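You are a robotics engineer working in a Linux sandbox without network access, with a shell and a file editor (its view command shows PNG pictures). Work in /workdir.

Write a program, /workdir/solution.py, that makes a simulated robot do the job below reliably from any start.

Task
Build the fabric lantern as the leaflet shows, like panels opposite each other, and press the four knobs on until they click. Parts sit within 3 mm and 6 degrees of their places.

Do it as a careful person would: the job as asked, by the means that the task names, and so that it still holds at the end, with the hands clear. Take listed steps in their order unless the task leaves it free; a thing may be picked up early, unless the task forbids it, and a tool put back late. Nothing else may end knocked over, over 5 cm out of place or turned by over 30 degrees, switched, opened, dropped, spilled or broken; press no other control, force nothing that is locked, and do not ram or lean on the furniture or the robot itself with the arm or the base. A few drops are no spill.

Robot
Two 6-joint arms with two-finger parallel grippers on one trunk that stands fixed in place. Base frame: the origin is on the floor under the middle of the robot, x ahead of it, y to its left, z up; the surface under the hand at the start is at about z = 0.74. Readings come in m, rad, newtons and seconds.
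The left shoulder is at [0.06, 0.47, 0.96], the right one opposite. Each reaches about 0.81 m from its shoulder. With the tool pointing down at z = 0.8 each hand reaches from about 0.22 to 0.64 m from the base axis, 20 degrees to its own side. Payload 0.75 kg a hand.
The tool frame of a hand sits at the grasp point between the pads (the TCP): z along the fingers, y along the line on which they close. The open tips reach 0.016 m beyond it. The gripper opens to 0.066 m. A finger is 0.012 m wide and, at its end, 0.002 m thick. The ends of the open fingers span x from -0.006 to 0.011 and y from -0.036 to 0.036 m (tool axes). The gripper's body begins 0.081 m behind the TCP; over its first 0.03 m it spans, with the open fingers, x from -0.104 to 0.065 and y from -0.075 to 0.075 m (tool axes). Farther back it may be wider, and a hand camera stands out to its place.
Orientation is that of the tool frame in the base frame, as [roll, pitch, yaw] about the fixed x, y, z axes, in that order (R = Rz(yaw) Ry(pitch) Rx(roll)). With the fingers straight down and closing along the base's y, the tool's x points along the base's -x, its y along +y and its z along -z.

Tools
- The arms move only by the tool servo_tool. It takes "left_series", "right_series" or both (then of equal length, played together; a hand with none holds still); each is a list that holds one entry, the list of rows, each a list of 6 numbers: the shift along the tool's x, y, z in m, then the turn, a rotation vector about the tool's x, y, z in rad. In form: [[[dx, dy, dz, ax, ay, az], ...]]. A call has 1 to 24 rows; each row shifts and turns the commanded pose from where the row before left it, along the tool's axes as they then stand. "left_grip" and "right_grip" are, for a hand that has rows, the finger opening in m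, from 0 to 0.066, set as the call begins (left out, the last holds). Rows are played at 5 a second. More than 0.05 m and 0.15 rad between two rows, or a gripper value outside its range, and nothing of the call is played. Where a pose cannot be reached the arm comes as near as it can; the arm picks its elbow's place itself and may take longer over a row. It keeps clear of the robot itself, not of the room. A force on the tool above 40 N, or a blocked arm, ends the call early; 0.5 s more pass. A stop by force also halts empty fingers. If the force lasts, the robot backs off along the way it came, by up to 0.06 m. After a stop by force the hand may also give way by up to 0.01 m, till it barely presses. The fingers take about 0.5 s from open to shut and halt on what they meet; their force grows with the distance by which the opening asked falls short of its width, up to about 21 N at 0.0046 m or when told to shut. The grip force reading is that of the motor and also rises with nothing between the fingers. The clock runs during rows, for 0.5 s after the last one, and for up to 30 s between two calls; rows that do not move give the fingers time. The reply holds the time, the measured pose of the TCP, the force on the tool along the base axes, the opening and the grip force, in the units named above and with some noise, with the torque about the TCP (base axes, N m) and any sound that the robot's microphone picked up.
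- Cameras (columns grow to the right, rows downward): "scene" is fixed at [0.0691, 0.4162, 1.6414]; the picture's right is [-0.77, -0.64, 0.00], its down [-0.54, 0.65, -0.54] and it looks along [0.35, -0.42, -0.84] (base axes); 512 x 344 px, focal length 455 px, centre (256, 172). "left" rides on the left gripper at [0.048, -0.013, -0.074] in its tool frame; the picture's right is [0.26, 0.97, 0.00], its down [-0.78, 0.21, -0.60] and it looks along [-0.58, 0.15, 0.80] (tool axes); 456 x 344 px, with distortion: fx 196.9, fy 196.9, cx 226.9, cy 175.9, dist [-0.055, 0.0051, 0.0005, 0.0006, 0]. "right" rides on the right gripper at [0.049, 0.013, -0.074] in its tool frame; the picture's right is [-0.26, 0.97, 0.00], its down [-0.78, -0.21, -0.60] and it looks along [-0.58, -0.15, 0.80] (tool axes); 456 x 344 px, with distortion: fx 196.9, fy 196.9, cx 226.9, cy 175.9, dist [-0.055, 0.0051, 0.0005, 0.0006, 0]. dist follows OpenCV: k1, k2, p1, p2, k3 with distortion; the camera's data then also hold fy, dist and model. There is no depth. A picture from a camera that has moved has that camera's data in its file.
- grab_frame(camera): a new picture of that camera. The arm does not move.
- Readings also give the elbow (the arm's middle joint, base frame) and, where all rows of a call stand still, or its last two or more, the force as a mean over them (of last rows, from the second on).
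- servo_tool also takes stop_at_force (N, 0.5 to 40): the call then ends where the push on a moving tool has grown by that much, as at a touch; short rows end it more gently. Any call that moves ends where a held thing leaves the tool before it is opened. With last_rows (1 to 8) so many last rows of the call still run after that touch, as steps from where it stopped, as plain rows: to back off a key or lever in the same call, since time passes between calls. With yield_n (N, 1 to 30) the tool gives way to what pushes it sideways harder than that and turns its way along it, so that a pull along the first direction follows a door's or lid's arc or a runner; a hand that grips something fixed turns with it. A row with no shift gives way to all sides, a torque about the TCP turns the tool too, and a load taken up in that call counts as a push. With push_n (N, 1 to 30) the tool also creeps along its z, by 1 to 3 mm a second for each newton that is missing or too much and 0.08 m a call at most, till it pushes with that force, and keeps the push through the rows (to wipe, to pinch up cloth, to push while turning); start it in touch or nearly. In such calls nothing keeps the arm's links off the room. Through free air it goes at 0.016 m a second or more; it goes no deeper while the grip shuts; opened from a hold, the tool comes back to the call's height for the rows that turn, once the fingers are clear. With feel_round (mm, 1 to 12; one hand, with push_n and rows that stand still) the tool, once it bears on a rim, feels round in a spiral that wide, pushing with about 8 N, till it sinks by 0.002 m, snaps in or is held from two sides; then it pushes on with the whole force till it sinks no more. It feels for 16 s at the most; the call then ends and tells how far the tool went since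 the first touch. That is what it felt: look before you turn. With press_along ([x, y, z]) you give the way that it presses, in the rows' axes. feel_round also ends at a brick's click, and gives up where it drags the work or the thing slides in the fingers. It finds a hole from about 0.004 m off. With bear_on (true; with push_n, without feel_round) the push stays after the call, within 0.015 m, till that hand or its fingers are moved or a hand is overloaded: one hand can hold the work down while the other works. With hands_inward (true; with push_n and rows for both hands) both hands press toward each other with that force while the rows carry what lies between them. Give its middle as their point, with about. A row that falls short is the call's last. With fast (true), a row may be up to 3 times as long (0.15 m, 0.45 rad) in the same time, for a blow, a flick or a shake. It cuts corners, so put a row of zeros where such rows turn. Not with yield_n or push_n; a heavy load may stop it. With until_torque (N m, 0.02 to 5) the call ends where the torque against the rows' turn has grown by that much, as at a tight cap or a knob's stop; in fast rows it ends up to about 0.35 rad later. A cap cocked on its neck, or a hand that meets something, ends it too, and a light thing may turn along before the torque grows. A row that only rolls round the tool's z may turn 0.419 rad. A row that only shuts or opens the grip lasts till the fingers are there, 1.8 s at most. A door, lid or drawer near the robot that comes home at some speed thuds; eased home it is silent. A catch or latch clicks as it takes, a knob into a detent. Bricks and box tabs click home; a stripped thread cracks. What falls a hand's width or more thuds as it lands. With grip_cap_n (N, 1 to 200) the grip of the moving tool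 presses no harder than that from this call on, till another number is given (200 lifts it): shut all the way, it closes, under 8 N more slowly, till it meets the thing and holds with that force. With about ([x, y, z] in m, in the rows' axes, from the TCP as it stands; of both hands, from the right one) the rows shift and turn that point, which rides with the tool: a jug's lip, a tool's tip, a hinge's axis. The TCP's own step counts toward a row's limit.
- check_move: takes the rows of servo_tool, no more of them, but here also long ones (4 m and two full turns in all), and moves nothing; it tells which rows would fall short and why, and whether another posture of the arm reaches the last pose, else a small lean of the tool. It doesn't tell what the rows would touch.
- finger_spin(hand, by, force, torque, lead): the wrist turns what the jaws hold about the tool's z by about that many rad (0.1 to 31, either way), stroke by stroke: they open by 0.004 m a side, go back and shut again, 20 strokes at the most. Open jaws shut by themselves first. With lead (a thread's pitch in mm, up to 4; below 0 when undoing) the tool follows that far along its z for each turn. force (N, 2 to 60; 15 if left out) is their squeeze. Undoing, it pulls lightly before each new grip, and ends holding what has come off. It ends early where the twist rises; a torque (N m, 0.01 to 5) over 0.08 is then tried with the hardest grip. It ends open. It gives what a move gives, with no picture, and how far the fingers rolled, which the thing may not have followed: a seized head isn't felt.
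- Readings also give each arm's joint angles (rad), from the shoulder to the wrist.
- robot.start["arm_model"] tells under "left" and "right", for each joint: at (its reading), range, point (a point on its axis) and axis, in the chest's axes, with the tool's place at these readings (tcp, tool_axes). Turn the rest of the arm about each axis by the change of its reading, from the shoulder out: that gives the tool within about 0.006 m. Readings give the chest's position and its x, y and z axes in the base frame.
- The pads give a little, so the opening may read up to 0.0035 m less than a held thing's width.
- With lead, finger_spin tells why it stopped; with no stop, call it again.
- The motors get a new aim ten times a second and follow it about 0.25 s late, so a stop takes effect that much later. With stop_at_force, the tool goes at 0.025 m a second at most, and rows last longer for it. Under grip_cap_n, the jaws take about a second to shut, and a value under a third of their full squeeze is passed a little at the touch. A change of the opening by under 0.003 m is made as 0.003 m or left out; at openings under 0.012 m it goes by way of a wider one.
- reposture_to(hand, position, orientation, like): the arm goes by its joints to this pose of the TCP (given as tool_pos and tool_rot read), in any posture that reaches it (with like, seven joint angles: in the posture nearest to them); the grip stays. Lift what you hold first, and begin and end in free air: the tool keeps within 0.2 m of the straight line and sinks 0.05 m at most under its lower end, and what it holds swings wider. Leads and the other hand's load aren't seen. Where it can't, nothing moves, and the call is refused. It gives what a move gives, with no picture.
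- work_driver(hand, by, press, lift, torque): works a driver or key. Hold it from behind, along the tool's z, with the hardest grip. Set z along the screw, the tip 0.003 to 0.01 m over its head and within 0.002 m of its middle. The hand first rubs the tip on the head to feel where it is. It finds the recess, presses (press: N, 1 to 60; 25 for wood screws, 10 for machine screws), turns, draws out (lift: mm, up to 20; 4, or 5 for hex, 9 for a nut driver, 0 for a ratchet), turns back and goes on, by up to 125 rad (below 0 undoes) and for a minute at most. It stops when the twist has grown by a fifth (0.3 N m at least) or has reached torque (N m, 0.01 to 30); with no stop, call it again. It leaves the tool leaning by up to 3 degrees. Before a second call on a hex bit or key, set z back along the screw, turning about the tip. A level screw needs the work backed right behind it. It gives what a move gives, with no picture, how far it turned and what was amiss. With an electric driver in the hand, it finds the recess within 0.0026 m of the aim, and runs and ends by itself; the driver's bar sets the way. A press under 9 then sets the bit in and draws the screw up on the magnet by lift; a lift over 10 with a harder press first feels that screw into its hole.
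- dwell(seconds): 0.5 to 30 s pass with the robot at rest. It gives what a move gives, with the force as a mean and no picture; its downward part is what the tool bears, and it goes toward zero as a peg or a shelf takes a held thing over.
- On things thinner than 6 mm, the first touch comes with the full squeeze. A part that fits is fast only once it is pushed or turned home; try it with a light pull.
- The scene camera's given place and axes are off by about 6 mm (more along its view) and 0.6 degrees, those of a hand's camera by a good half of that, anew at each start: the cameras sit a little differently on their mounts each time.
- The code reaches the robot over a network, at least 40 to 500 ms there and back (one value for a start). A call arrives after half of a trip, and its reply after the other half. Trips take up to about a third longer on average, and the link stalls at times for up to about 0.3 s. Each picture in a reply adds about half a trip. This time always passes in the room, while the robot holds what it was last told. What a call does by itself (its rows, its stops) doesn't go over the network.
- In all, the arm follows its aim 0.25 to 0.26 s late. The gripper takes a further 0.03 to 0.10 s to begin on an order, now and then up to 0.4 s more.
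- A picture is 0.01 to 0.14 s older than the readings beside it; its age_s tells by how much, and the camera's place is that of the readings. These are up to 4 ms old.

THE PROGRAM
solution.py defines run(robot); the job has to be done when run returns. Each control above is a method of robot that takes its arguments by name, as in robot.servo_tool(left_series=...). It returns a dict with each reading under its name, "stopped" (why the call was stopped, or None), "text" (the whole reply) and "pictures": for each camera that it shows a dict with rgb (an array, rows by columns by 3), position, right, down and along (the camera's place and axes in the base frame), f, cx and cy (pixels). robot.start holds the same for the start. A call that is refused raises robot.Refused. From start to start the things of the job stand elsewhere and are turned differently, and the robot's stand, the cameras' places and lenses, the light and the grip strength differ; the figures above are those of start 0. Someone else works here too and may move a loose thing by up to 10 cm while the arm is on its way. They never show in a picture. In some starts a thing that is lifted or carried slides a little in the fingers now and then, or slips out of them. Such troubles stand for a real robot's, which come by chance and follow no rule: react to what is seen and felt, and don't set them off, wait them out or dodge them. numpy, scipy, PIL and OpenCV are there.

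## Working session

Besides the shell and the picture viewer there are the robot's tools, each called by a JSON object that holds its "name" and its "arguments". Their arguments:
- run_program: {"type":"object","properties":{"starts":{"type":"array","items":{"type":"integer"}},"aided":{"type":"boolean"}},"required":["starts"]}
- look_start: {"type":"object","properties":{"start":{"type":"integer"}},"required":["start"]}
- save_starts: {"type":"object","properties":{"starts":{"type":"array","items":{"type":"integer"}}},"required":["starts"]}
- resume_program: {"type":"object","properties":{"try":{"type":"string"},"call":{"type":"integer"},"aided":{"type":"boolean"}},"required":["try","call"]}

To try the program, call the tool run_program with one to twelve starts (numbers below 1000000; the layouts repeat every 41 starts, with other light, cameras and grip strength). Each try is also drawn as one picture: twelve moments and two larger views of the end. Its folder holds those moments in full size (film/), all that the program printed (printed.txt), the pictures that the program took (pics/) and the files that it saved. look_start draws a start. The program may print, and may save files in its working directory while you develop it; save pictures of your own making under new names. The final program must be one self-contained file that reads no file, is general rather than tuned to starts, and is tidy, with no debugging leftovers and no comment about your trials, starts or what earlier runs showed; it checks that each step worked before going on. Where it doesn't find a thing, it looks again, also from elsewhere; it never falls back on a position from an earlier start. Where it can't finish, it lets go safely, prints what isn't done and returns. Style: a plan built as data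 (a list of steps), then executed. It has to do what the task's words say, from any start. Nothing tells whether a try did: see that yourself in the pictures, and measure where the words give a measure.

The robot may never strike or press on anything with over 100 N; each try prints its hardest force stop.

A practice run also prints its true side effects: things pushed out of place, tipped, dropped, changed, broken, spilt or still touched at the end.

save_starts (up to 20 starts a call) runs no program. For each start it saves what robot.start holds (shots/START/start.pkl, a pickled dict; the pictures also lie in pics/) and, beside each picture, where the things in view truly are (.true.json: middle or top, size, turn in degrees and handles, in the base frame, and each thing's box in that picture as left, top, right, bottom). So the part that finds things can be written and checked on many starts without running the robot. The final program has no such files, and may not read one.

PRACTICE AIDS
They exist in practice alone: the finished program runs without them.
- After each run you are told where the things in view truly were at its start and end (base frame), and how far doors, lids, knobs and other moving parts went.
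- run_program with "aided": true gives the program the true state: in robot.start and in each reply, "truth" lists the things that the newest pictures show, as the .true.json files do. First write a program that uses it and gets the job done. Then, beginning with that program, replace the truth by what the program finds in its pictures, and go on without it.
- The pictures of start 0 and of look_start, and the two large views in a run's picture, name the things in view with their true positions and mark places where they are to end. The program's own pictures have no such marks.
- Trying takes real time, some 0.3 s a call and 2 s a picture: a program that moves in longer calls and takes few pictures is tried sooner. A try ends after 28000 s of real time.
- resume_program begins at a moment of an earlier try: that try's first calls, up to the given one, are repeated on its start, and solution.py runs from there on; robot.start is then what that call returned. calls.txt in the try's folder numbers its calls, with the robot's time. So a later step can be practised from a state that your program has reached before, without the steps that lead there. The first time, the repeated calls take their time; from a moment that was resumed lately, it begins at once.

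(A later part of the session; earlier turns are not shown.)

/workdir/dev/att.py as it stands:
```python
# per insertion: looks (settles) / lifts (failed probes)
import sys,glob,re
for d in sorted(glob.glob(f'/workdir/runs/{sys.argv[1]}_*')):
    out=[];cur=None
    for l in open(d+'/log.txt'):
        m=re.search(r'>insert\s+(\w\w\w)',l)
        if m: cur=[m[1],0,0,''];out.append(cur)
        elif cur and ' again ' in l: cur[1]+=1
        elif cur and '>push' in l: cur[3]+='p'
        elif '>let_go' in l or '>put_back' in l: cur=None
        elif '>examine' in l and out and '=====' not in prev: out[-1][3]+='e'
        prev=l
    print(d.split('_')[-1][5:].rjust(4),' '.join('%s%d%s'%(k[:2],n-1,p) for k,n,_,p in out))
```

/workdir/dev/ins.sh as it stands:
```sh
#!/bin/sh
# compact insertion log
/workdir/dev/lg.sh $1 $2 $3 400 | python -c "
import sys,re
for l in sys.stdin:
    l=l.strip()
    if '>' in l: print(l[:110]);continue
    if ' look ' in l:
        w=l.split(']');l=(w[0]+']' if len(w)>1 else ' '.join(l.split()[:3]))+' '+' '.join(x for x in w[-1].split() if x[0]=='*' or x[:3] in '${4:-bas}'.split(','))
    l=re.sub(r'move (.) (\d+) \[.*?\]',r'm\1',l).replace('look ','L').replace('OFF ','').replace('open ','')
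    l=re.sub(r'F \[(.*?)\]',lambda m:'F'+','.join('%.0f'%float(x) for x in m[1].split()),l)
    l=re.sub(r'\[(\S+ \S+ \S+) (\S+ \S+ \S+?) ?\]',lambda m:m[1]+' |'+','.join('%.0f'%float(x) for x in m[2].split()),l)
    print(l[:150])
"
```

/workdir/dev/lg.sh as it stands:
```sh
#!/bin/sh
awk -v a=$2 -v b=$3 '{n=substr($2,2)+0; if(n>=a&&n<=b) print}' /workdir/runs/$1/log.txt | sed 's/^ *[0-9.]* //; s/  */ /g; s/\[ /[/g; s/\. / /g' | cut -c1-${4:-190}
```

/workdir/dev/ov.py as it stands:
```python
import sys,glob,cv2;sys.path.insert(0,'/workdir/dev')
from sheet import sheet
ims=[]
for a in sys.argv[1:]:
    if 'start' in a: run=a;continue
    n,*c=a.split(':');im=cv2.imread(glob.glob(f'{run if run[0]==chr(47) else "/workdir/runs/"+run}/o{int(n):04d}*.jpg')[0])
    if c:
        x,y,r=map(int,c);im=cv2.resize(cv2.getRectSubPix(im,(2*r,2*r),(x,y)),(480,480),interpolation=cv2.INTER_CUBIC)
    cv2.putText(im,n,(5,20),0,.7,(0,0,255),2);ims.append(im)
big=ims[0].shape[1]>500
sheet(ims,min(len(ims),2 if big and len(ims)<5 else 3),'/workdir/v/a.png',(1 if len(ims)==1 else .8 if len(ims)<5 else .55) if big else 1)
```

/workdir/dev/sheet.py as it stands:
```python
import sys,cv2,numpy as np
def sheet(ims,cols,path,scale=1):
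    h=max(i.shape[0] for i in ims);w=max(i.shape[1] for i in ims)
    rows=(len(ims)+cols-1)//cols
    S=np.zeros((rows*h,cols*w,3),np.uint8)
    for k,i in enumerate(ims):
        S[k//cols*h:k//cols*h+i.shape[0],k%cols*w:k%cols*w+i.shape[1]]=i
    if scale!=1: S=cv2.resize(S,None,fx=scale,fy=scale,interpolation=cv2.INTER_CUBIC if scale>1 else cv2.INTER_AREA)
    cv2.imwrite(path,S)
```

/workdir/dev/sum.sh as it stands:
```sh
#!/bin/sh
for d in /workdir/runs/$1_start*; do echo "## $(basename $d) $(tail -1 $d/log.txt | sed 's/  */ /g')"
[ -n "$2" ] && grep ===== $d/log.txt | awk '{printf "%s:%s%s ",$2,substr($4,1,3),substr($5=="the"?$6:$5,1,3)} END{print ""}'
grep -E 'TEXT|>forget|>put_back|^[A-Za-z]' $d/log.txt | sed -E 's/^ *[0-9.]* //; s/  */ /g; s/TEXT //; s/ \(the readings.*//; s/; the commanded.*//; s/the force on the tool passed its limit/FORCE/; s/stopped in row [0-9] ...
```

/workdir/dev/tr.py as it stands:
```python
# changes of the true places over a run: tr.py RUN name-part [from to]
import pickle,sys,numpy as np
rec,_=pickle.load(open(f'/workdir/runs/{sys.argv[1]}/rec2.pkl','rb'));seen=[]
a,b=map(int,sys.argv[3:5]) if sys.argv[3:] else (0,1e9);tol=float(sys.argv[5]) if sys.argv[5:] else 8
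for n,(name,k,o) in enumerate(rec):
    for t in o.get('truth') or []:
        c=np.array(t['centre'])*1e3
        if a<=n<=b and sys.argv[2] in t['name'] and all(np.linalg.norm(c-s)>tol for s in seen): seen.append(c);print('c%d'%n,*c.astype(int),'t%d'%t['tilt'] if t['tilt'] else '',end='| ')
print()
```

{"name": "run_program", "arguments": {"starts": [0,1,5,8,10,11,12,15,19,21,22,50], "aided": true}}

```text
start 0: the program ran to its end; ended at 1624 s after 853 calls; force stops 0; side effects: none; picture: runs/028_start0/film.png
truly, at the start (base frame, m): lantern base middle [0.305, -0.102, 0.752], turned -2.0 degrees; brass candle cup middle [0.335, 0.053, 0.75], turned 78.0 degrees; battery candle middle [0.493, -0.084, 0.769], turned 92.0 degrees; grooved post middle [0.518, 0.323, 0.835], turned 174.0 degrees; red lantern panel middle [0.44, -0.256, 0.815], turned -16.0 degrees; grooved post middle [0.513, 0.271, 0.835], turned 84.0 degrees; cream lantern panel middle [0.429, -0.296, 0.815], turned -16.0 degrees; grooved post middle [0.507, 0.219, 0.835], turned 84.0 degrees; red lantern panel middle [0.416, -0.342, 0.815], turned -16.0 degrees; grooved post middle [0.502, 0.168, 0.835], turned 174.0 degrees; cream lantern panel middle [0.401, -0.395, 0.815], turned -16.0 degrees; lantern top frame middle [0.291, 0.261, 0.768], turned -20.0 degrees; red knob middle [0.261, 0.048, 0.749], turned -30.0 degrees; red knob middle [0.412, 0.026, 0.749], turned -135.0 degrees; red knob middle [0.538, -0.03, 0.749], turned -31.0 degrees; red knob middle [0.246, -0.252, 0.749], turned -173.0 degrees
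truly, at the end (base frame, m): lantern base middle [0.295, -0.067, 0.752], turned 24.0 degrees; grooved post middle [0.362, -0.092, 0.835], turned 114.0 degrees; red lantern panel middle [0.275, -0.021, 0.833], turned 25.0 degrees; grooved post middle [0.271, -0.133, 0.835], turned 24.0 degrees; grooved post middle [0.229, -0.042, 0.835], turned -65.0 degrees; red lantern panel middle [0.316, -0.113, 0.833], turned 25.0 degrees; grooved post middle [0.32, 0.0, 0.835], turned -155.0 degrees; cream lantern panel middle [0.25, -0.088, 0.833], turned 115.0 degrees; lantern top frame middle [0.295, -0.067, 0.932], turned -156.0 degrees; red knob middle [0.271, -0.133, 0.923], turned 68.0 degrees; red knob middle [0.32, 0.0, 0.923], turned -103.0 degrees; red knob middle [0.229, -0.042, 0.923], turned -53.0 degrees; red knob middle [0.362, -0.092, 0.923], turned -46.0 degrees; panel block middle [0.421, -0.322, 0.752], turned -106.0 degrees; post block middle [0.51, 0.245, 0.752], turned -96.0 degrees

start 1: the program ran to its end; ended at 1117 s after 461 calls; force stops 0; side effects: none; picture: runs/028_start1/film.png
truly, at the start (base frame, m): lantern base middle [0.573, -0.004, 0.752], turned -155.0 degrees; brass candle cup middle [0.342, -0.187, 0.75], turned -90.0 degrees; battery candle middle [0.393, -0.363, 0.769], turned -171.0 degrees; grooved post middle [0.597, 0.301, 0.835], turned -178.0 degrees; red lantern panel middle [0.539, -0.263, 0.815], turned 4.0 degrees; grooved post middle [0.598, 0.249, 0.835], turned 92.0 degrees; cream lantern panel middle [0.541, -0.304, 0.815], turned 4.0 degrees; grooved post middle [0.6, 0.197, 0.835], turned 92.0 degrees; red lantern panel middle [0.544, -0.352, 0.815], turned 4.0 degrees; grooved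 post middle [0.602, 0.145, 0.835], turned -178.0 degrees; cream lantern panel middle [0.548, -0.406, 0.815], turned 4.0 degrees; lantern top frame middle [0.44, 0.257, 0.768], turned -20.0 degrees; red knob middle [0.442, 0.048, 0.749], turned -119.0 degrees; red knob middle [0.437, -0.053, 0.749], turned 135.0 degrees; red knob middle [0.595, -0.192, 0.749], turned -137.0 degrees; red knob middle [0.429, 0.13, 0.749], turned -138.0 degrees
truly, at the end (base frame, m): lantern base middle [0.356, -0.068, 0.752], turned -153.0 degrees; brass candle cup middle [0.356, -0.069, 0.767], turned -25.0 degrees; battery candle middle [0.356, -0.068, 0.79], turned 178.0 degrees; grooved post middle [0.289, -0.047, 0.835], turned -62.0 degrees; red lantern panel middle [0.539, -0.263, 0.815], turned 4.0 degrees; grooved post middle [0.549, -0.011, 0.749], turned 27.0 degrees; cream lantern panel middle [0.541, -0.304, 0.815], turned 4.0 degrees; grooved post middle [0.334, -0.136, 0.835], turned 28.0 degrees; red lantern panel middle [0.544, -0.352, 0.815], turned 4.0 degrees; grooved post middle [0.424, -0.09, 0.835], turned 117.0 degrees; cream lantern panel middle [0.548, -0.406, 0.815], turned 4.0 degrees; lantern top frame middle [0.44, 0.257, 0.768], turned -20.0 degrees; red knob middle [0.34, 0.144, 0.749], turned -138.0 degrees; red knob middle [0.394, -0.455, 0.749], turned 70.0 degrees; red knob middle [0.595, -0.192, 0.749], turned -137.0 degrees; red knob middle [0.429, 0.13, 0.749], turned -138.0 degrees

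start 5: the program ran to its end; ended at 1200 s after 600 calls; force stops 0; side effects: none; picture: runs/028_start5/film.png
truly, at the start (base frame, m): lantern base middle [0.523, -0.056, 0.752], turned -33.0 degrees; brass candle cup middle [0.455, -0.555, 0.75], turned 87.0 degrees; battery candle middle [0.286, -0.132, 0.769], turned 151.0 degrees; grooved post middle [0.577, 0.26, 0.835], turned -170.0 degrees; red lantern panel middle [0.452, -0.291, 0.815], turned 1.0 degrees; grooved post middle [0.586, 0.209, 0.835], turned 100.0 degrees; cream lantern panel middle [0.453, -0.333, 0.815], turned 1.0 degrees; grooved post middle [0.595, 0.158, 0.835], turned 100.0 degrees; red lantern panel middle [0.454, -0.381, 0.815], turned 1.0 degrees; grooved post middle [0.605, 0.107, 0.835], turned -170.0 degrees; cream lantern panel middle [0.455, -0.435, 0.815], turned 1.0 degrees; lantern top frame middle [0.437, 0.303, 0.768], turned 13.0 degrees; red knob middle [0.373, 0.057, 0.749], turned -74.0 degrees; red knob middle [0.398, -0.105, 0.749], turned 159.0 degrees; red knob middle [0.273, 0.163, 0.749], turned -140.0 degrees; red knob middle [0.574, -0.226, 0.749], turned -129.0 degrees
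truly, at the end (base frame, m): lantern base middle [0.309, -0.068, 0.752], turned 22.0 degrees; brass candle cup middle [0.309, -0.069, 0.767], turned 138.0 degrees; battery candle middle [0.309, -0.069, 0.79], turned 141.0 degrees; grooved post middle [0.336, -0.003, 0.835], turned -158.0 degrees; red lantern panel middle [0.29, -0.022, 0.833], turned 23.0 degrees; grooved post middle [0.244, -0.041, 0.836], turned -67.0 degrees; cream lantern panel middle [0.355, -0.049, 0.833], turned 113.0 degrees; grooved post middle [0.282, -0.133, 0.835], turned 23.0 degrees; red lantern panel middle [0.328, -0.114, 0.833], turned 23.0 degrees; grooved post middle [0.375, -0.095, 0.836], turned 112.0 degrees; cream lantern panel middle [0.263, -0.088, 0.833], turned 113.0 degrees; lantern top frame middle [0.309, -0.068, 0.932], turned 22.0 degrees; red knob middle [0.336, -0.003, 0.923], turned -68.0 degrees; red knob middle [0.282, -0.133, 0.923], turned -125.0 degrees; red knob middle [0.244, -0.041, 0.923], turned 22.0 degrees; red knob middle [0.375, -0.095, 0.923], turned -52.0 degrees

start 8: the program ran to its end; ended at 1228 s after 580 calls; force stops 0; side effects: none; picture: runs/028_start8/film.png
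truly, at the start (base frame, m): lantern base middle [0.39, -0.084, 0.752], turned -95.0 degrees; brass candle cup middle [0.521, -0.127, 0.75], turned -58.0 degrees; battery candle middle [0.249, -0.197, 0.769], turned 15.0 degrees; grooved post middle [0.501, 0.296, 0.835], turned 172.0 degrees; red lantern panel middle [0.329, -0.291, 0.815], turned -4.0 degrees; grooved post middle [0.494, 0.244, 0.835], turned 82.0 degrees; cream lantern panel middle [0.326, -0.332, 0.815], turned -4.0 degrees; grooved post middle [0.487, 0.193, 0.835], turned 82.0 degrees; red lantern panel middle [0.323, -0.38, 0.815], turned -4.0 degrees; grooved post middle [0.48, 0.141, 0.835], turned 172.0 degrees; cream lantern panel middle [0.319, -0.434, 0.815], turned -4.0 degrees; lantern top frame middle [0.278, 0.272, 0.768], turned -80.0 degrees; red knob middle [0.338, -0.193, 0.749], turned -39.0 degrees; red knob middle [0.239, -0.037, 0.749], turned -141.0 degrees; red knob middle [0.262, 0.019, 0.749], turned -139.0 degrees; red knob middle [0.43, 0.07, 0.749], turned 23.0 degrees
truly, at the end (base frame, m): lantern base middle [0.308, -0.072, 0.752], turned -69.0 degrees; grooved post middle [0.373, -0.101, 0.836], turned 111.0 degrees; red lantern panel middle [0.29, -0.025, 0.833], turned 21.0 degrees; grooved post middle [0.279, -0.137, 0.835], turned 21.0 degrees; cream lantern panel middle [0.355, -0.054, 0.833], turned 111.0 degrees; grooved post middle [0.243, -0.044, 0.836], turned -69.0 degrees; red lantern panel middle [0.326, -0.119, 0.833], turned 21.0 degrees; grooved post middle [0.336, -0.007, 0.835], turned -159.0 degrees; cream lantern panel middle [0.261, -0.091, 0.833], turned 111.0 degrees; lantern top frame middle [0.308, -0.072, 0.932], turned 21.0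 degrees; red knob middle [0.336, -0.007, 0.923], turned -43.0 degrees; red knob middle [0.279, -0.137, 0.923], turned -60.0 degrees; red knob middle [0.243, -0.044, 0.923], turned 8.0 degrees; panel block middle [0.324, -0.359, 0.752], turned -94.0 degrees; post block middle [0.49, 0.219, 0.752], turned -98.0 degrees

start 10: the program ran to its end; ended at 984 s after 542 calls; force stops 0; side effects: none; picture: runs/028_start10/film.png
truly, at the start (base frame, m): lantern base middle [0.361, -0.003, 0.752], turned -92.0 degrees; brass candle cup middle [0.326, -0.257, 0.75], turned 3.0 degrees; battery candle middle [0.288, -0.383, 0.769], turned 123.0 degrees; grooved post middle [0.478, 0.328, 0.835], turned -178.0 degrees; red lantern panel middle [0.454, -0.253, 0.815], turned 8.0 degrees; grooved post middle [0.479, 0.276, 0.835], turned 92.0 degrees; cream lantern panel middle [0.46, -0.294, 0.815], turned 8.0 degrees; grooved post middle [0.481, 0.224, 0.835], turned 92.0 degrees; red lantern panel middle [0.467, -0.341, 0.815], turned 8.0 degrees; grooved post middle [0.483, 0.173, 0.835], turned -178.0 degrees; cream lantern panel middle [0.475, -0.395, 0.815], turned 8.0 degrees; lantern top frame middle [0.34, 0.227, 0.768], turned 4.0 degrees; red knob middle [0.404, 0.108, 0.749], turned -74.0 degrees; red knob middle [0.237, -0.239, 0.749], turned 73.0 degrees; red knob middle [0.565, -0.038, 0.749], turned -111.0 degrees; red knob middle [0.544, 0.048, 0.749], turned -172.0 degrees
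truly, at the end (base frame, m): lantern base middle [0.295, -0.07, 0.752], turned -68.0 degrees; grooved post middle [0.322, -0.004, 0.835], turned -158.0 degrees; red lantern panel middle [0.276, -0.023, 0.833], turned 22.0 degrees; grooved post middle [0.23, -0.042, 0.836], turned -68.0 degrees; cream lantern panel middle [0.341, -0.051, 0.833], turned 112.0 degrees; grooved post middle [0.266, -0.134, 0.835], turned 22.0 degrees; red lantern panel middle [0.313, -0.116, 0.833], turned 22.0 degrees; grooved post middle [0.359, -0.097, 0.836], turned 113.0 degrees; cream lantern panel middle [0.248, -0.088, 0.833], turned 112.0 degrees; lantern top frame middle [0.294, -0.069, 0.932], turned -158.0 degrees; red knob middle [0.322, -0.004, 0.923], turned -87.0 degrees; red knob middle [0.23, -0.042, 0.923], turned -152.0 degrees; red knob middle [0.359, -0.097, 0.923], turned -94.0 degrees; red knob middle [0.266, -0.134, 0.923], turned 148.0 degrees; panel block middle [0.464, -0.321, 0.752], turned -82.0 degrees; post block middle [0.48, 0.251, 0.752], turned -88.0 degrees

start 11: the program ran to its end; ended at 3002 s after 1915 calls; force stops 0; side effects: lantern knob0 is still touched; picture: runs/028_start11/film.png
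truly, at the start (base frame, m): lantern base middle [0.534, 0.039, 0.752], turned 3.0 degrees; brass candle cup middle [0.559, -0.211, 0.75], turned -61.0 degrees; battery candle middle [0.3, -0.297, 0.769], turned 157.0 degrees; grooved post middle [0.548, 0.324, 0.835], turned -178.0 degrees; red lantern panel middle [0.438, -0.165, 0.815], turned -9.0 degrees; grooved post middle [0.55, 0.272, 0.835], turned 92.0 degrees; cream lantern panel middle [0.431, -0.206, 0.815], turned -9.0 degrees; grooved post middle [0.552, 0.22, 0.835], turned 92.0 degrees; red lantern panel middle [0.423, -0.254, 0.815], turned -9.0 degrees; grooved post middle [0.553, 0.168, 0.835], turned -178.0 degrees; cream lantern panel middle [0.415, -0.307, 0.815], turned -9.0 degrees; lantern top frame middle [0.379, 0.226, 0.768], turned -156.0 degrees; red knob middle [0.33, 0.086, 0.749], turned -154.0 degrees; red knob middle [0.559, -0.112, 0.749], turned 23.0 degrees; red knob middle [0.369, 0.362, 0.749], turned 87.0 degrees; red knob middle [0.266, -0.115, 0.749], turned 43.0 degrees
truly, at the end (base frame, m): lantern base middle [0.296, -0.028, 0.752], turned -64.0 degrees; grooved post middle [0.319, 0.039, 0.836], turned -154.0 degrees; red lantern panel middle [0.274, 0.016, 0.834], turned 27.0 degrees; grooved post middle [0.229, -0.006, 0.836], turned -64.0 degrees; cream lantern panel middle [0.341, -0.006, 0.834], turned -63.0 degrees; grooved post middle [0.274, -0.096, 0.836], turned 26.0 degrees; red lantern panel middle [0.319, -0.073, 0.834], turned 27.0 degrees; grooved post middle [0.363, -0.051, 0.836], turned 116.0 degrees; cream lantern panel middle [0.252, -0.051, 0.834], turned 117.0 degrees; lantern top frame middle [0.297, -0.029, 0.932], turned 27.0 degrees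; red knob middle [0.229, -0.009, 0.932], turned -46.0 degrees; red knob middle [0.275, -0.097, 0.923], turned 39.0 degrees; red knob middle [0.319, 0.038, 0.923], turned 42.0 degrees; red knob middle [0.364, -0.051, 0.923], turned 118.0 degrees; panel block middle [0.427, -0.233, 0.752], turned -99.0 degrees

start 12: the program ran to its end; ended at 838 s after 399 calls; force stops 0; side effects: none; picture: runs/028_start12/film.png
truly, at the start (base frame, m): lantern base middle [0.418, -0.068, 0.752], turned -74.0 degrees; brass candle cup middle [0.339, -0.366, 0.75], turned 108.0 degrees; battery candle middle [0.284, -0.035, 0.769], turned -78.0 degrees; grooved post middle [0.545, 0.256, 0.835], turned 175.0 degrees; red lantern panel middle [0.517, -0.249, 0.815], turned 2.0 degrees; grooved post middle [0.541, 0.204, 0.835], turned 85.0 degrees; cream lantern panel middle [0.518, -0.291, 0.815], turned 2.0 degrees; grooved post middle [0.537, 0.152, 0.835], turned 85.0 degrees; red lantern panel middle [0.52, -0.339, 0.815], turned 2.0 degrees; grooved post middle [0.533, 0.1, 0.835], turned 175.0 degrees; cream lantern panel middle [0.521, -0.393, 0.815], turned 2.0 degrees; lantern top frame middle [0.384, 0.16, 0.768], turned -16.0 degrees; red knob middle [0.321, 0.306, 0.749], turned -80.0 degrees; red knob middle [0.408, -0.199, 0.749], turned 116.0 degrees; red knob middle [0.298, -0.179, 0.749], turned -170.0 degrees; red knob middle [0.25, -0.163, 0.749], turned 72.0 degrees
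truly, at the end (base frame, m): lantern base middle [0.307, -0.071, 0.752], turned -68.0 degrees; grooved post middle [0.334, -0.006, 0.835], turned -157.0 degrees; red lantern panel middle [0.288, -0.025, 0.833], turned 22.0 degrees; grooved post middle [0.242, -0.043, 0.835], turned -68.0 degrees; cream lantern panel middle [0.354, -0.052, 0.833], turned 112.0 degrees; grooved post middle [0.279, -0.136, 0.835], turned 23.0 degrees; red lantern panel middle [0.325, -0.117, 0.833], turned 22.0 degrees; grooved post middle [0.372, -0.098, 0.835], turned 112.0 degrees; cream lantern panel middle [0.26, -0.09, 0.833], turned 112.0 degrees; lantern top frame middle [0.382, 0.15, 0.768], turned -14.0 degrees; red knob middle [0.321, 0.306, 0.749], turned -80.0 degrees; red knob middle [0.408, -0.199, 0.749], turned 116.0 degrees; red knob middle [0.377, -0.458, 0.749], turned 130.0 degrees; red knob middle [0.301, -0.457, 0.749], turned 72.0 degrees; panel block middle [0.519, -0.318, 0.752], turned -88.0 degrees

start 15: the program ran to its end; ended at 792 s after 414 calls; force stops 0; side effects: none; picture: runs/028_start15/film.png
truly, at the start (base frame, m): lantern base middle [0.443, -0.102, 0.752], turned 102.0 degrees; brass candle cup middle [0.251, -0.069, 0.75], turned -5.0 degrees; battery candle middle [0.287, 0.009, 0.769], turned 28.0 degrees; grooved post middle [0.427, 0.303, 0.835], turned 176.0 degrees; red lantern panel middle [0.294, -0.277, 0.815], turned -9.0 degrees; grooved post middle [0.424, 0.251, 0.835], turned 86.0 degrees; cream lantern panel middle [0.287, -0.318, 0.815], turned -9.0 degrees; grooved post middle [0.42, 0.199, 0.835], turned 86.0 degrees; red lantern panel middle [0.279, -0.365, 0.815], turned -9.0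 degrees; grooved post middle [0.417, 0.147, 0.835], turned 176.0 degrees; cream lantern panel middle [0.27, -0.419, 0.815], turned -9.0 degrees; lantern top frame middle [0.239, 0.215, 0.768], turned -102.0 degrees; red knob middle [0.386, 0.06, 0.749], turned -174.0 degrees; red knob middle [0.382, 0.013, 0.749], turned 16.0 degrees; red knob middle [0.558, 0.248, 0.749], turned 99.0 degrees; red knob middle [0.501, 0.228, 0.749], turned -63.0 degrees
truly, at the end (base frame, m): lantern base middle [0.301, -0.07, 0.752], turned 112.0 degrees; grooved post middle [0.367, -0.097, 0.835], turned 113.0 degrees; red lantern panel middle [0.282, -0.024, 0.833], turned 23.0 degrees; grooved post middle [0.237, -0.042, 0.835], turned -68.0 degrees; cream lantern panel middle [0.348, -0.051, 0.833], turned 112.0 degrees; grooved post middle [0.329, -0.005, 0.835], turned -157.0 degrees; red lantern panel middle [0.32, -0.116, 0.833], turned 22.0 degrees; grooved post middle [0.274, -0.135, 0.835], turned 22.0 degrees; cream lantern panel middle [0.256, -0.089, 0.833], turned 112.0 degrees; lantern top frame middle [0.26, 0.209, 0.768], turned -102.0 degrees; red knob middle [0.496, -0.205, 0.749], turned -154.0 degrees; panel block middle [0.283, -0.345, 0.752], turned -99.0 degrees; post block middle [0.421, 0.225, 0.752], turned -94.0 degrees

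start 19: the program ran to its end; ended at 1377 s after 702 calls; force stops 0; side effects: none; picture: runs/028_start19/film.png
truly, at the start (base frame, m): lantern base middle [0.43, -0.101, 0.752], turned 29.0 degrees; brass candle cup middle [0.285, -0.274, 0.75], turned 47.0 degrees; battery candle middle [0.435, -0.252, 0.769], turned 68.0 degrees; grooved post middle [0.574, 0.29, 0.835], turned 179.0 degrees; red lantern panel middle [0.539, -0.275, 0.815], turned 7.0 degrees; grooved post middle [0.573, 0.238, 0.835], turned 89.0 degrees; cream lantern panel middle [0.544, -0.317, 0.815], turned 7.0 degrees; grooved post middle [0.572, 0.186, 0.835], turned 89.0 degrees; red lantern panel middle [0.55, -0.364, 0.815], turned 7.0 degrees; grooved post middle [0.571, 0.134, 0.835], turned 179.0 degrees; cream lantern panel middle [0.557, -0.418, 0.815], turned 7.0 degrees; lantern top frame middle [0.429, 0.18, 0.768], turned -149.0 degrees; red knob middle [0.292, 0.092, 0.749], turned -98.0 degrees; red knob middle [0.501, 0.034, 0.749], turned -57.0 degrees; red knob middle [0.37, 0.027, 0.749], turned -87.0 degrees; red knob middle [0.559, -0.054, 0.749], turned 61.0 degrees
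truly, at the end (base frame, m): lantern base middle [0.308, -0.074, 0.752], turned 23.0 degrees; grooved post middle [0.334, -0.008, 0.835], turned -158.0 degrees; red lantern panel middle [0.289, -0.027, 0.833], turned 23.0 degrees; grooved post middle [0.242, -0.047, 0.836], turned -67.0 degrees; grooved post middle [0.281, -0.139, 0.836], turned 23.0 degrees; red lantern panel middle [0.327, -0.119, 0.833], turned 23.0 degrees; grooved post middle [0.373, -0.1, 0.835], turned 112.0 degrees; cream lantern panel middle [0.353, -0.054, 0.833], turned 113.0 degrees; lantern top frame middle [0.307, -0.073, 0.932], turned -157.0 degrees; red knob middle [0.334, -0.008, 0.923], turned -131.0 degrees; red knob middle [0.242, -0.047, 0.923], turned -77.0 degrees; red knob middle [0.281, -0.139, 0.923], turned 62.0 degrees; panel block middle [0.547, -0.344, 0.752], turned -83.0 degrees

start 21: the program ran to its end; ended at 1526 s after 688 calls; force stops 0; side effects: none; picture: runs/028_start21/film.png
truly, at the start (base frame, m): lantern base middle [0.457, -0.099, 0.752], turned -2.0 degrees; brass candle cup middle [0.262, -0.335, 0.75], turned -104.0 degrees; battery candle middle [0.386, -0.272, 0.769], turned 157.0 degrees; grooved post middle [0.593, 0.152, 0.835], turned 175.0 degrees; red lantern panel middle [0.535, -0.232, 0.815], turned 13.0 degrees; grooved post middle [0.589, 0.101, 0.835], turned 85.0 degrees; cream lantern panel middle [0.545, -0.273, 0.815], turned 13.0 degrees; grooved post middle [0.584, 0.049, 0.835], turned 85.0 degrees; red lantern panel middle [0.555, -0.32, 0.815], turned 13.0 degrees; grooved post middle [0.58, -0.003, 0.835], turned 175.0 degrees; cream lantern panel middle [0.567, -0.373, 0.815], turned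 13.0 degrees; lantern top frame middle [0.508, 0.301, 0.768], turned -68.0 degrees; red knob middle [0.283, -0.01, 0.749], turned 114.0 degrees; red knob middle [0.463, 0.011, 0.749], turned 22.0 degrees; red knob middle [0.268, -0.224, 0.749], turned -41.0 degrees; red knob middle [0.409, 0.124, 0.749], turned 1.0 degrees
truly, at the end (base frame, m): lantern base middle [0.307, -0.083, 0.752], turned 21.0 degrees; grooved post middle [0.372, -0.112, 0.835], turned 111.0 degrees; red lantern panel middle [0.289, -0.037, 0.833], turned 21.0 degrees; grooved post middle [0.243, -0.055, 0.836], turned -69.0 degrees; cream lantern panel middle [0.354, -0.066, 0.833], turned 111.0 degrees; grooved post middle [0.279, -0.148, 0.836], turned 21.0 degrees; red lantern panel middle [0.325, -0.13, 0.833], turned 21.0 degrees; grooved post middle [0.336, -0.018, 0.835], turned -159.0 degrees; cream lantern panel middle [0.26, -0.101, 0.833], turned 111.0 degrees; lantern top frame middle [0.307, -0.083, 0.932], turned -159.0 degrees; red knob middle [0.243, -0.055, 0.923], turned 9.0 degrees; red knob middle [0.279, -0.148, 0.923], turned 37.0 degrees; red knob middle [0.336, -0.018, 0.923], turned -32.0 degrees; panel block middle [0.55, -0.3, 0.752], turned -77.0 degrees

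start 22: the program ran to its end; ended at 1202 s after 604 calls; force stops 0; side effects: none; picture: runs/028_start22/film.png
truly, at the start (base frame, m): lantern base middle [0.328, -0.096, 0.752], turned 180.0 degrees; brass candle cup middle [0.618, -0.051, 0.75], turned -127.0 degrees; battery candle middle [0.605, -0.251, 0.769], turned -138.0 degrees; grooved post middle [0.559, 0.27, 0.835], turned -174.0 degrees; red lantern panel middle [0.469, -0.197, 0.815], turned 0.0 degrees; grooved post middle [0.564, 0.218, 0.835], turned 96.0 degrees; cream lantern panel middle [0.469, -0.239, 0.815], turned 0.0 degrees; grooved post middle [0.57, 0.166, 0.835], turned 96.0 degrees; red lantern panel middle [0.469, -0.287, 0.815], turned 0.0 degrees; grooved post middle [0.575, 0.115, 0.835], turned -174.0 degrees; cream lantern panel middle [0.469, -0.341, 0.815], turned 0.0 degrees; lantern top frame middle [0.385, 0.273, 0.768], turned 74.0 degrees; red knob middle [0.266, 0.243, 0.749], turned -71.0 degrees; red knob middle [0.496, -0.047, 0.749], turned -11.0 degrees; red knob middle [0.435, 0.069, 0.749], turned 78.0 degrees; red knob middle [0.301, 0.061, 0.749], turned -176.0 degrees
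truly, at the end (base frame, m): lantern base middle [0.314, -0.08, 0.752], turned -160.0 degrees; brass candle cup middle [0.314, -0.08, 0.767], turned 45.0 degrees; battery candle middle [0.314, -0.08, 0.79], turned -178.0 degrees; grooved post middle [0.344, -0.016, 0.835], turned -160.0 degrees; red lantern panel middle [0.297, -0.033, 0.833], turned 19.0 degrees; grooved post middle [0.249, -0.05, 0.836], turned -70.0 degrees; cream lantern panel middle [0.361, -0.063, 0.833], turned 110.0 degrees; grooved post middle [0.284, -0.144, 0.835], turned 20.0 degrees; red lantern panel middle [0.33, -0.128, 0.833], turned 20.0 degrees; grooved post middle [0.378, -0.11, 0.836], turned 110.0 degrees; cream lantern panel middle [0.267, -0.097, 0.833], turned 110.0 degrees; lantern top frame middle [0.314, -0.08, 0.932], turned -160.0 degrees; red knob middle [0.249, -0.05, 0.923], turned 79.0 degrees; red knob middle [0.378, -0.11, 0.923], turned 50.0 degrees; red knob middle [0.344, -0.016, 0.923], turned 82.0 degrees; red knob middle [0.284, -0.144, 0.923], turned -18.0 degrees

start 50: the program ran to its end; ended at 1117 s after 544 calls; force stops 0; side effects: none; picture: runs/028_start50/film.png
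truly, at the start (base frame, m): lantern base middle [0.363, -0.075, 0.752], turned 149.0 degrees; brass candle cup middle [0.228, -0.22, 0.75], turned 106.0 degrees; battery candle middle [0.257, 0.106, 0.769], turned 99.0 degrees; grooved post middle [0.491, 0.346, 0.835], turned 177.0 degrees; red lantern panel middle [0.379, -0.251, 0.815], turned -13.0 degrees; grooved post middle [0.488, 0.294, 0.835], turned 87.0 degrees; cream lantern panel middle [0.37, -0.292, 0.815], turned -13.0 degrees; grooved post middle [0.485, 0.242, 0.835], turned 87.0 degrees; red lantern panel middle [0.359, -0.339, 0.815], turned -13.0 degrees; grooved post middle [0.483, 0.19, 0.835], turned 177.0 degrees; cream lantern panel middle [0.347, -0.392, 0.815], turned -13.0 degrees; lantern top frame middle [0.24, 0.237, 0.768], turned 104.0 degrees; red knob middle [0.427, 0.096, 0.749], turned -143.0 degrees; red knob middle [0.194, 0.041, 0.749], turned -92.0 degrees; red knob middle [0.497, 0.067, 0.749], turned 48.0 degrees; red knob middle [0.506, -0.032, 0.749], turned -82.0 degrees
truly, at the end (base frame, m): lantern base middle [0.3, -0.071, 0.752], turned 112.0 degrees; brass candle cup middle [0.299, -0.07, 0.767], turned -16.0 degrees; battery candle middle [0.299, -0.071, 0.79], turned -151.0 degrees; grooved post middle [0.369, -0.097, 0.836], turned 112.0 degrees; red lantern panel middle [0.319, -0.117, 0.835], turned 22.0 degrees; grooved post middle [0.256, -0.143, 0.844], turned 22.0 degrees; cream lantern panel middle [0.37, -0.292, 0.815], turned -13.0 degrees; grooved post middle [0.235, -0.043, 0.835], turned -68.0 degrees; red lantern panel middle [0.219, -0.261, 0.742], turned -179.0 degrees; grooved post middle [0.328, -0.006, 0.835], turned -158.0 degrees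; cream lantern panel middle [0.347, -0.392, 0.815], turned -13.0 degrees; lantern top frame middle [0.24, 0.237, 0.768], turned 104.0 degrees; red knob middle [0.427, 0.096, 0.749], turned -143.0 degrees; red knob middle [0.243, 0.118, 0.749], turned -112.0 degrees; red knob middle [0.497, 0.067, 0.749], turned 48.0 degrees; red knob middle [0.506, -0.032, 0.749], turned -82.0 degrees
```

```bash
cd /workdir && dev/sum.sh 028 | sed 's/c[0-9]* heard: snap|/S/g; s/c[0-9]* >put_back base[^|]*|//g' && python dev/att.py 028
```

```text
## 028_start0 1624.2 c853 real 2254 cpu 189
lay the base between the arms: the base did not come to its place|lay the top frame on the pins: the fingers missed the top frame|SSSSThe lantern is built.|
## 028_start1 1117.1 c461 real 1375 cpu 137
c93 >forget cup[ 345. -286. 750.]|set the cup into the base: the cup is not where it was|c206 (left hand): the held thing left the tool|c207 >forget post[425. 34. 882.]|stand post 3 in its socket: the post slipped out of the fingers|stand post 4 in its socket: no post was found|Not done: stand post 4 in its socket|
## 028_start10  984.5 c542 real 1463 cpu 103
c144 left hand out of reach, approached as far as the arm can: row 1 (row 1: the arm can't take that pose from|SSSSThe lantern is built.|
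## 028_start11 3001.7 c1915 real 5763 cpu 311
c70 >forget knob[296. 162. 749.]|c74 >forget top frame[384. 225. 768.]|c104 (right hand): the held thing left the tool|c105 >forget cup[ 597. -251. 867.]|set the cup into the base: the cup slipped out of the fingers|SSset knob 3 on its pin: the knob has slid too far in the fingers|c669 >put_back knob[322. 41. 938.]|Sset knob 4 on its pin: the knob did not enter|c952 >put_back knob[234. -4. 937.]|set knob 4 on its pin: the knob did not enter|c1189 >put_back knob[233. -3. 940.]|set knob 4 on its pin: the knob did not enter|c1410 >put_back knob[234. -3. 941.]|set knob 4 on its pin: the knob did not enter|c1644 >put_back knob[235. -3. 942.]|set knob 4 on its pin: the knob did not enter|c1872 >put_back knob[235. -4. 944.]|Traceback (most recent call last):|RuntimeError: time cap|
## 028_start12  838.1 c399 real 1149 cpu 89
lay the top frame on the pins: the fingers missed the top frame|Not done: lay the top frame on the pins|
## 028_start15  791.9 c414 real 1105 cpu 97
lay the top frame on the pins: the fingers missed the top frame|Not done: lay the top frame on the pins|
## 028_start19 1376.6 c702 real 2079 cpu 138
find all parts: no post rack was found|c276 >forget knob[301. 93. 749.]|lay the top frame on the pins: the fingers missed the top frame|SSSSThe lantern is built.|
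## 028_start21 1525.9 c688 real 2091 cpu 134
lay the top frame on the pins: the fingers missed the top frame|SSSSThe lantern is built.|
## 028_start22 1201.6 c604 real 1765 cpu 142
c117 >forget knob[299. 63. 749.]|clear the space around the base: the knob is not where it was|SSSSThe lantern is built.|
## 028_start5 1199.7 c600 real 1701 cpu 114
lay the top frame on the pins: the fingers missed the top frame|SSSSThe lantern is built.|
## 028_start50 1117.1 c544 real 1468 cpu 144
set the cup into the base: there is no way to move the cup|c62 (right hand): the held thing left the tool|c63 >forget cup[ 234. -222. 793.]|set the cup into the base: the cup slipped out of the fingers|c280 heard: thud|slide red panel 1 into the grooves: the red panel does not sit in its place|c287 >forget red panel[ 318. -120. 833.]|slide red panel 2 into the grooves: no red panel was found|Not done: slide red panel 2 into the grooves|
## 028_start8 1228.3 c580 real 1720 cpu 180
c183 left hand out of reach, approached as far as the arm can: row 1 (row 1: the arm can't take that pose from|lay the top frame on the pins: the fingers missed the top frame|c435 left hand out of reach, approached as far as the arm can: row 1 (row 1: the arm can't take that pose from|SSSSThe lantern is built.|
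   0 cu1 ca1 po5pp po1pp po1p po1 re2 re2 cr1 cr1eeee to16pp kn1 kn3 kn1 kn1e
   1 cu1 ca1 po1pp po1 po1
  10 cu1 ca2 po3pp po2 po1pp po2 re1pp re1 cr1 cr1pp to4pp kn1 kn2 kn1 kn1
  11 cu1 ca1e po1pp po1 po1 po1 re1pp re4pp cr1 cr1p to1pp kn1 kn1 kn37 kn1 kn51 kn51 kn49 kn51 kn50 kn5
  12 cu1 ca1 po1pp po1 po1 po2 re1pp re3 cr1 cr1eeeee
  15 cu2 ca1 po1p po1 po1 po1 re1 re1 cr1 cr1eeeee
  19 cu2 ca1 po3pp po1pp po3pp po1p re3pp re1pp cr1pp cr1eeee to10pp kn1 kn10 kn1 kn5
  21 cu1 ca1 po2pp po4pp po1pp po13 po2 re1 re1pp cr2pp cr1ppe to3pp kn1 kn2 kn1 kn1e
  22 cu1e ca1e po3pp po1 po1 po1 re1pp re2 cr1pp cr1pp to16pp kn1 kn3 kn1 kn1e
   5 cu1 ca1 po3pp po1pp po1pp po1pp re1 re1p cr1 cr1eee to1pp kn1 kn1 kn1 kn7e
  50 cu2 ca1 po2 po1 po1 po2 re1ppeeee re1ppe
   8 cu1 ca1pp po1pp po9 po1p po1 re1 re1 cr1 cr1pe to1pp kn1 kn1 kn1 kn1
```

```bash
cd /workdir; dev/lg.sh 028_start1 202 207 150 | grep -v look; echo; dev/lg.sh 028_start11 101 105 150| grep -v look; echo;  dev/lg.sh 028_start50 59 63 150| grep -v look; echo; dev/ins.sh 028_start50 266 283 bas,pos,red
```

```text
c203 move l 10 [607 245.8 869 ] F [-12.8 5.5 -0.5] open 34.0 
c204 move l 1 [608.1 245.3 869.2] F [-11.7 4.6 -0.9] open 17.0 
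c205 move l 6 [607 245.9 897 ] F [-0.5 -1.6 -5.3] open 17.0 
c205 >carry_over left 0.03
c206 TEXT stopped in row 20 (left hand): the held thing left the tool; the commanded pose is now the measured one
c206 STOPPED stopped in row 20 (left hand): the held thing left the tool; the commanded pose is now the measured one
c206 >take_command left
c207 >drop left
c207 >forget post[425 34 882.]
c207 move l 30 [426 27 917.4] F [-8.5 9.1 -4.5] open 0.0 
c207 >fit post[-50 -50 24.]
c207 >seize post[602 297 835.] left cost 4.4 lean 0 goal [292 -49 764.]

c101 move r 1 [564.7 -211.8 751.9] F [5.3 2.9 6.1] open 42.7 
c102 move r 6 [564.6 -211.9 793.2] F [4.2 0.9 -5.7] open 42.7 
c102 >carry_over right 0.02
c102 >park left
c103 move l 22 [293.8 455.5 1064.8] F [6.7 -1.5 3.7] open 60.0 
c104 TEXT stopped in row 5 (right hand): the held thing left the tool; the commanded pose is now the measured one
c104 STOPPED stopped in row 5 (right hand): the held thing left the tool; the commanded pose is now the measured one
c104 >take_command right
c105 >drop right
c105 >forget cup[597 -251 867.]
c105 move r 21 [595.5 -251 868.9] F [2.1 2.1 -1.2] open 0.0 
c105 >fit cup[0 0 18.]
c105 >scan 

c60 move r 9 [227.1 -222.9 754.1] F [1.4 0.4 3 ] open 62.9 
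c61 move r 1 [225.8 -222.9 754 ] F [-0.7 -1.5 4.9] open 42.8 
c62 TEXT stopped in row 6 (right hand): the held thing left the tool; the commanded pose is now the measured one
c62 STOPPED stopped in row 6 (right hand): the held thing left the tool; the commanded pose is now the measured one
c62 >take_command right
c63 >drop right
c63 >forget cup[234 -222 793.]
c63 move r 6 [232.8 -222.3 796.6] F [-1.1 -0.7 0.2] open 0.0 
c63 >fit cup[0 0 18.]
c63 >scan 

c266 mr F8,11,5 4.0 0 1.9 163.4 |6,-5,1
c267 mr F10,11,5 4.0 -0.2 -0 163.2 |1,-0,3
c268 Ll -0.4 -0 163.2 |1,0,3 pos:94 pos:92 pos:82 *red:94 pos:67 red:81
c269 Lr -0.5 0.4 163.2 |3,1,2 *red:84 pos:69 pos:86 pos:87 pos:68 bas:89 red:70/75
c269 again -0.5 0.4 163.2 |3,1,2 *red:94 *red:82
c270 mr F7,10,6 4.0 0.3 2.3 140.5 |10,-4,8
c271 mr F-5,-8,-2 4.0 1.4 -1.8 137.7 |6,-2,-5
c272 mr F7,6,10 4.0 3.8 -0.1 131.7 |9,-8,-10
c273 mr F6,4,22 4.3 23.1 1.1 19.9 |28,-62,-18
c273 >push right 4
c274 mr F3,-2,5 4.0 7.2 -6.6 19.8 |2,-12,-23
c274 >push right 8
c275 mr F4,2,8 4.0 4.1 -6.4 18.3 |-2,-3,-20
c275 >let_go right
c276 mr F1,-1,9 23.9
c277 mr F-1,-1,-5 23.9
c278 Ll 0 0 0 |0,0,0 pos:93 pos:91 pos!:19 pos!:20 red!:45/46
c279 Lr 0 0 0 |0,0,0 pos!:54 pos!:35 red!:59/56 pos:76 pos:75 bas:88 red:68/77
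c279 >examine red panel[318 -120 833.]
c280 TEXT heard: thud
c280 mr F7,5,-2 23.9
c281 Lr 0 0 0 |0,0,0 pos!:25 pos:77 red!:30/25 bas:88 pos:89
c281 >examine red panel[318 -120 833.]
c282 mr F5,4,-0 23.9
c283 Lr 0 0 0 |0,0,0 red:89 pos!:24 red!:29/29 pos:75 bas:77/71 pos!:41 pos!:54
c283 >examine red panel[318 -120 833.]
```

```bash
cd /workdir && python dev/ov.py 028_start50 268 269 278 279; python dev/tr.py 028_start50 post | tail -12 | cut -c1-140;  python dev/tr.py 028_start50 'red lantern' | tail -8 | cut -c1-140
```

```text
c0 491 346 835 | c0 488 294 835 | c0 485 242 835 | c0 483 190 835 | c4 487 268 752 | c145 488 294 865 | c147 268 -136 863 | c151 271 -135 85
c0 379 -251 815 t3| c0 359 -339 815 t3| c259 358 -338 845 t3| c261 317 -117 1002 t1| c270 319 -115 974 t1| c272 313 -121 966 t10| c273 320 -
```

View /workdir/v/a.png

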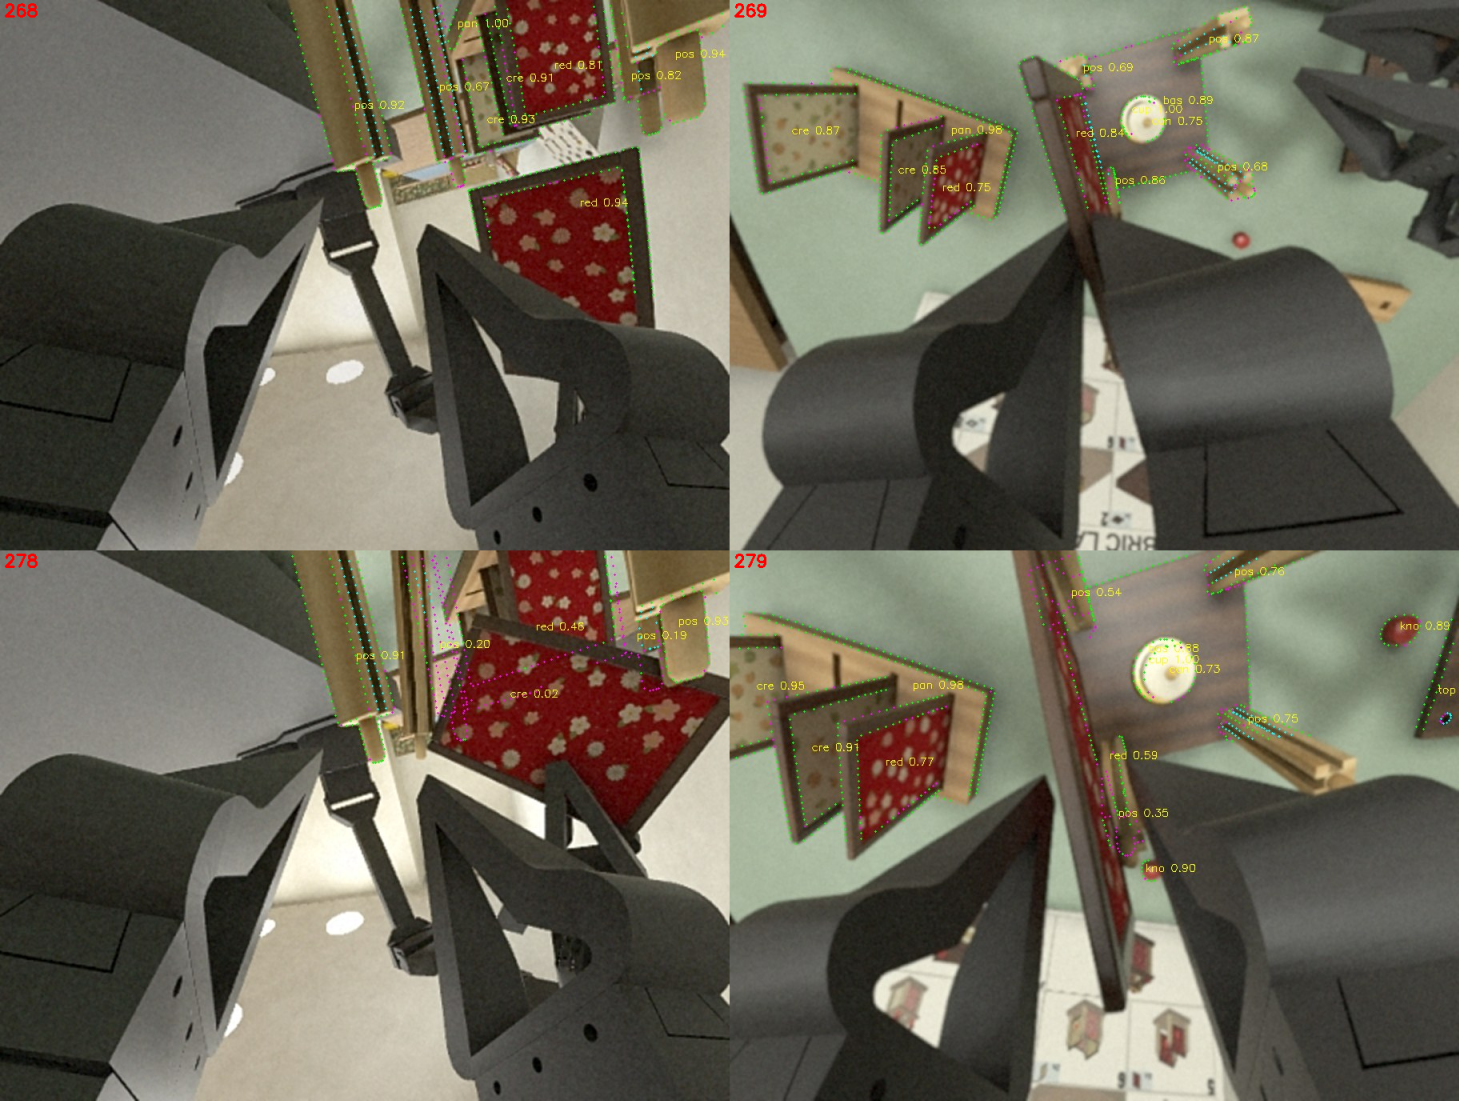

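```bash
cd /workdir && grep -E '=====|>seize' runs/028_start11/log.txt | grep -A1 'set knob' | cut -c1-120| sed 's/  */ /g' | grep -v '^--'; dev/ins.sh 028_start11 752 790 top,pos | cut -c1-110
```

```text
 831.7 c419 ===== set knob 1 on its pin
 831.7 c419 >seize knob[ 319. -411. 749.] right cost 2.3 lean 0 goal [368. -49. 916.]
 894.0 c450 ===== set knob 2 on its pin
 894.0 c450 >seize knob[ 566. -112. 749.] right cost 3.3 lean 16 goal [279. -94. 916.]
 956.5 c485 ===== set knob 3 on its pin
 956.5 c485 >seize knob[419. 540. 749.] left cost 2.0 lean 0 goal [324. 41. 916.]
1321.7 c714 ===== set knob 4 on its pin
1321.7 c714 >seize knob[293. 392. 749.] left cost 2.4 lean 0 goal [235. -4. 916.]
c752 Lr 0.4 -0.9 9.8 |0,0,-4 pos!:58 top:74 pos:92 pos!:78 pos!:100 *kno:75/77
c753 Ll 0.3 -0.6 9.9 |2,-0,-3 top:92 pos:80 pos!:76 *kno:92
c753 again 0.3 -0.6 9.9 |2,-1,-3 *kno:75/70 *kno:92
c754 ml F3,-8,11 19.4 -0.3 -2.1 6.9 |-8,3,-4
c755 ml F-4,10,1 19.4 -0.6 -1.4 6.8 |-8,0,-2
c756 ml F1,-2,-4 19.4 0.2 0.2 18.2 |-4,1,-0
c757 Lr 0.2 0.1 18.2 |-4,1,-0 pos!:58 top:77 pos:94 pos:80 pos:100 *kno!:56/75
c758 Ll 0.1 0.3 19.9 |-3,-1,-1 top:86 pos:88 pos!:76 *kno:96
c758 again 0.1 -0.2 19.1 |-5,-2,-2 *kno:69/56 *kno:97
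c759 ml F0,2,2 19.4 1.6 0.7 8.8 |1,-3,-3
c760 Lr 1.6 0.7 8.8 |2,-3,-4 pos!:58 top:77 pos:88 pos!:59 pos!:100 *kno:70/75
c761 Ll 1.7 1 8.5 |3,-5,-3 top:92 pos:92 pos:82 *kno:96
c761 again 1.7 1 8.5 |3,-5,-3 *kno:50/75 *kno:96
c762 ml F3,-8,11 19.4 0.6 -1.4 7 |-9,0,-3
c763 ml F-4,8,2 19.4 -0.4 0.6 7 |-4,-8,-4
c764 ml F-2,0,-5 19.4 -0.4 1.1 17.3 |-1,-1,1
c765 Lr -0.3 1.4 17.6 |3,-1,1 pos!:56 top:76 pos:91 pos:88 pos:100 *kno:67/70
c766 Ll -0.4 1.4 18.4 |3,-1,0 top:88 pos:74 pos!:70 *kno:99
c766 again -0.4 1.3 18.3 |2,-2,0 *kno:65/76 *kno:94
c767 ml F1,-2,3 19.4 -1.3 0.4 10.2 |-3,2,0
c768 Lr -1.2 0.4 9.9 |1,1,0 pos!:56 top:74 pos:94 pos:82 pos:100 *kno:68/81
c769 Ll -1.3 0.6 9.5 |2,-0,-1 top:89 pos:84 pos!:78 *kno:96
c769 again -1.3 0.6 9.5 |2,-0,-1 *kno:68/71 *kno:96
c770 ml F3,-8,11 19.4 -2.3 -1.9 7.2 |-11,4,-2
c771 ml F-6,12,2 19.4 -1.6 -1 7.1 |-9,-3,1
c772 ml F-1,4,-4 19.4 -0.9 0.3 21.4 |-5,-0,2
c773 Lr -0.9 0.4 21.4 |-5,-0,3 pos!:56 top:75 pos:94 pos:81 pos:100 *kno!:53/67
c774 Ll -1.3 -0.3 22.5 |-8,2,4 top:91 pos:86 pos:83 *kno:89
c774 again -1.3 -0.6 21.8 |-11,1,4 *kno:64/100 *kno:95
c775 ml F1,-2,4 19.4 0.1 3.1 9.2 |1,4,3
c776 ml F2,-2,4 19.4 0.8 2.4 10.3 |4,-1,-3
c777 Lr 0.9 2.3 10.2 |6,-2,-3 pos!:58 top:72 pos:91 pos:86 pos:100 *kno:70/73
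c778 Ll 1.1 2.3 10.2 |8,-3,-2 top:93 pos:88 pos!:70 *kno:100
c778 again 1.1 2.4 10.2 |8,-3,-2 *kno:75/73 *kno:96
c779 ml F4,-9,11 19.4 0.4 -0.2 7.1 |-4,1,-3
c780 ml F-4,11,2 19.4 0.7 1 6.9 |-1,-1,3
c781 ml F-4,12,-3 19.4 0.2 0.2 14.4 |7,-3,3
c782 Lr 0.3 0.9 18.4 |50,-10,2 pos!:56 top:69 pos:94 pos!:77 pos:100 *kno:60/84
c783 Ll 0.4 1.7 18.6 |51,-9,3 top:84 pos:60 pos:82 *kno:90
c783 again 0.3 1.7 18.6 |51,-9,3 *kno:88 *kno:93
c783 >post_watcher left True
c784 mr F8,3,-4 40.0
c785 Lr 0.1 1 18.8 |50,-8,4 pos!:76 top:64 pos:89 *kno!:57/100
c786 Ll 0.1 0.1 17.4 |45,-7,4 top:87 pos:86 pos:82 *kno:97
c786 again 0.1 0.1 17.7 |27,-2,4 *kno:67/100 *kno:97
c787 ml F1,-3,6 19.4 1.3 -1.1 9.8 |-1,-0,1
c788 ml F2,-2,4 19.4 1.4 0.5 10 |1,1,1
c789 ml F1,-2,4 19.4 2.1 -1 10 |-2,-3,0
c790 ml F2,-5,7 19.4 1.2 -1.2 9.8 |-2,2,2
```

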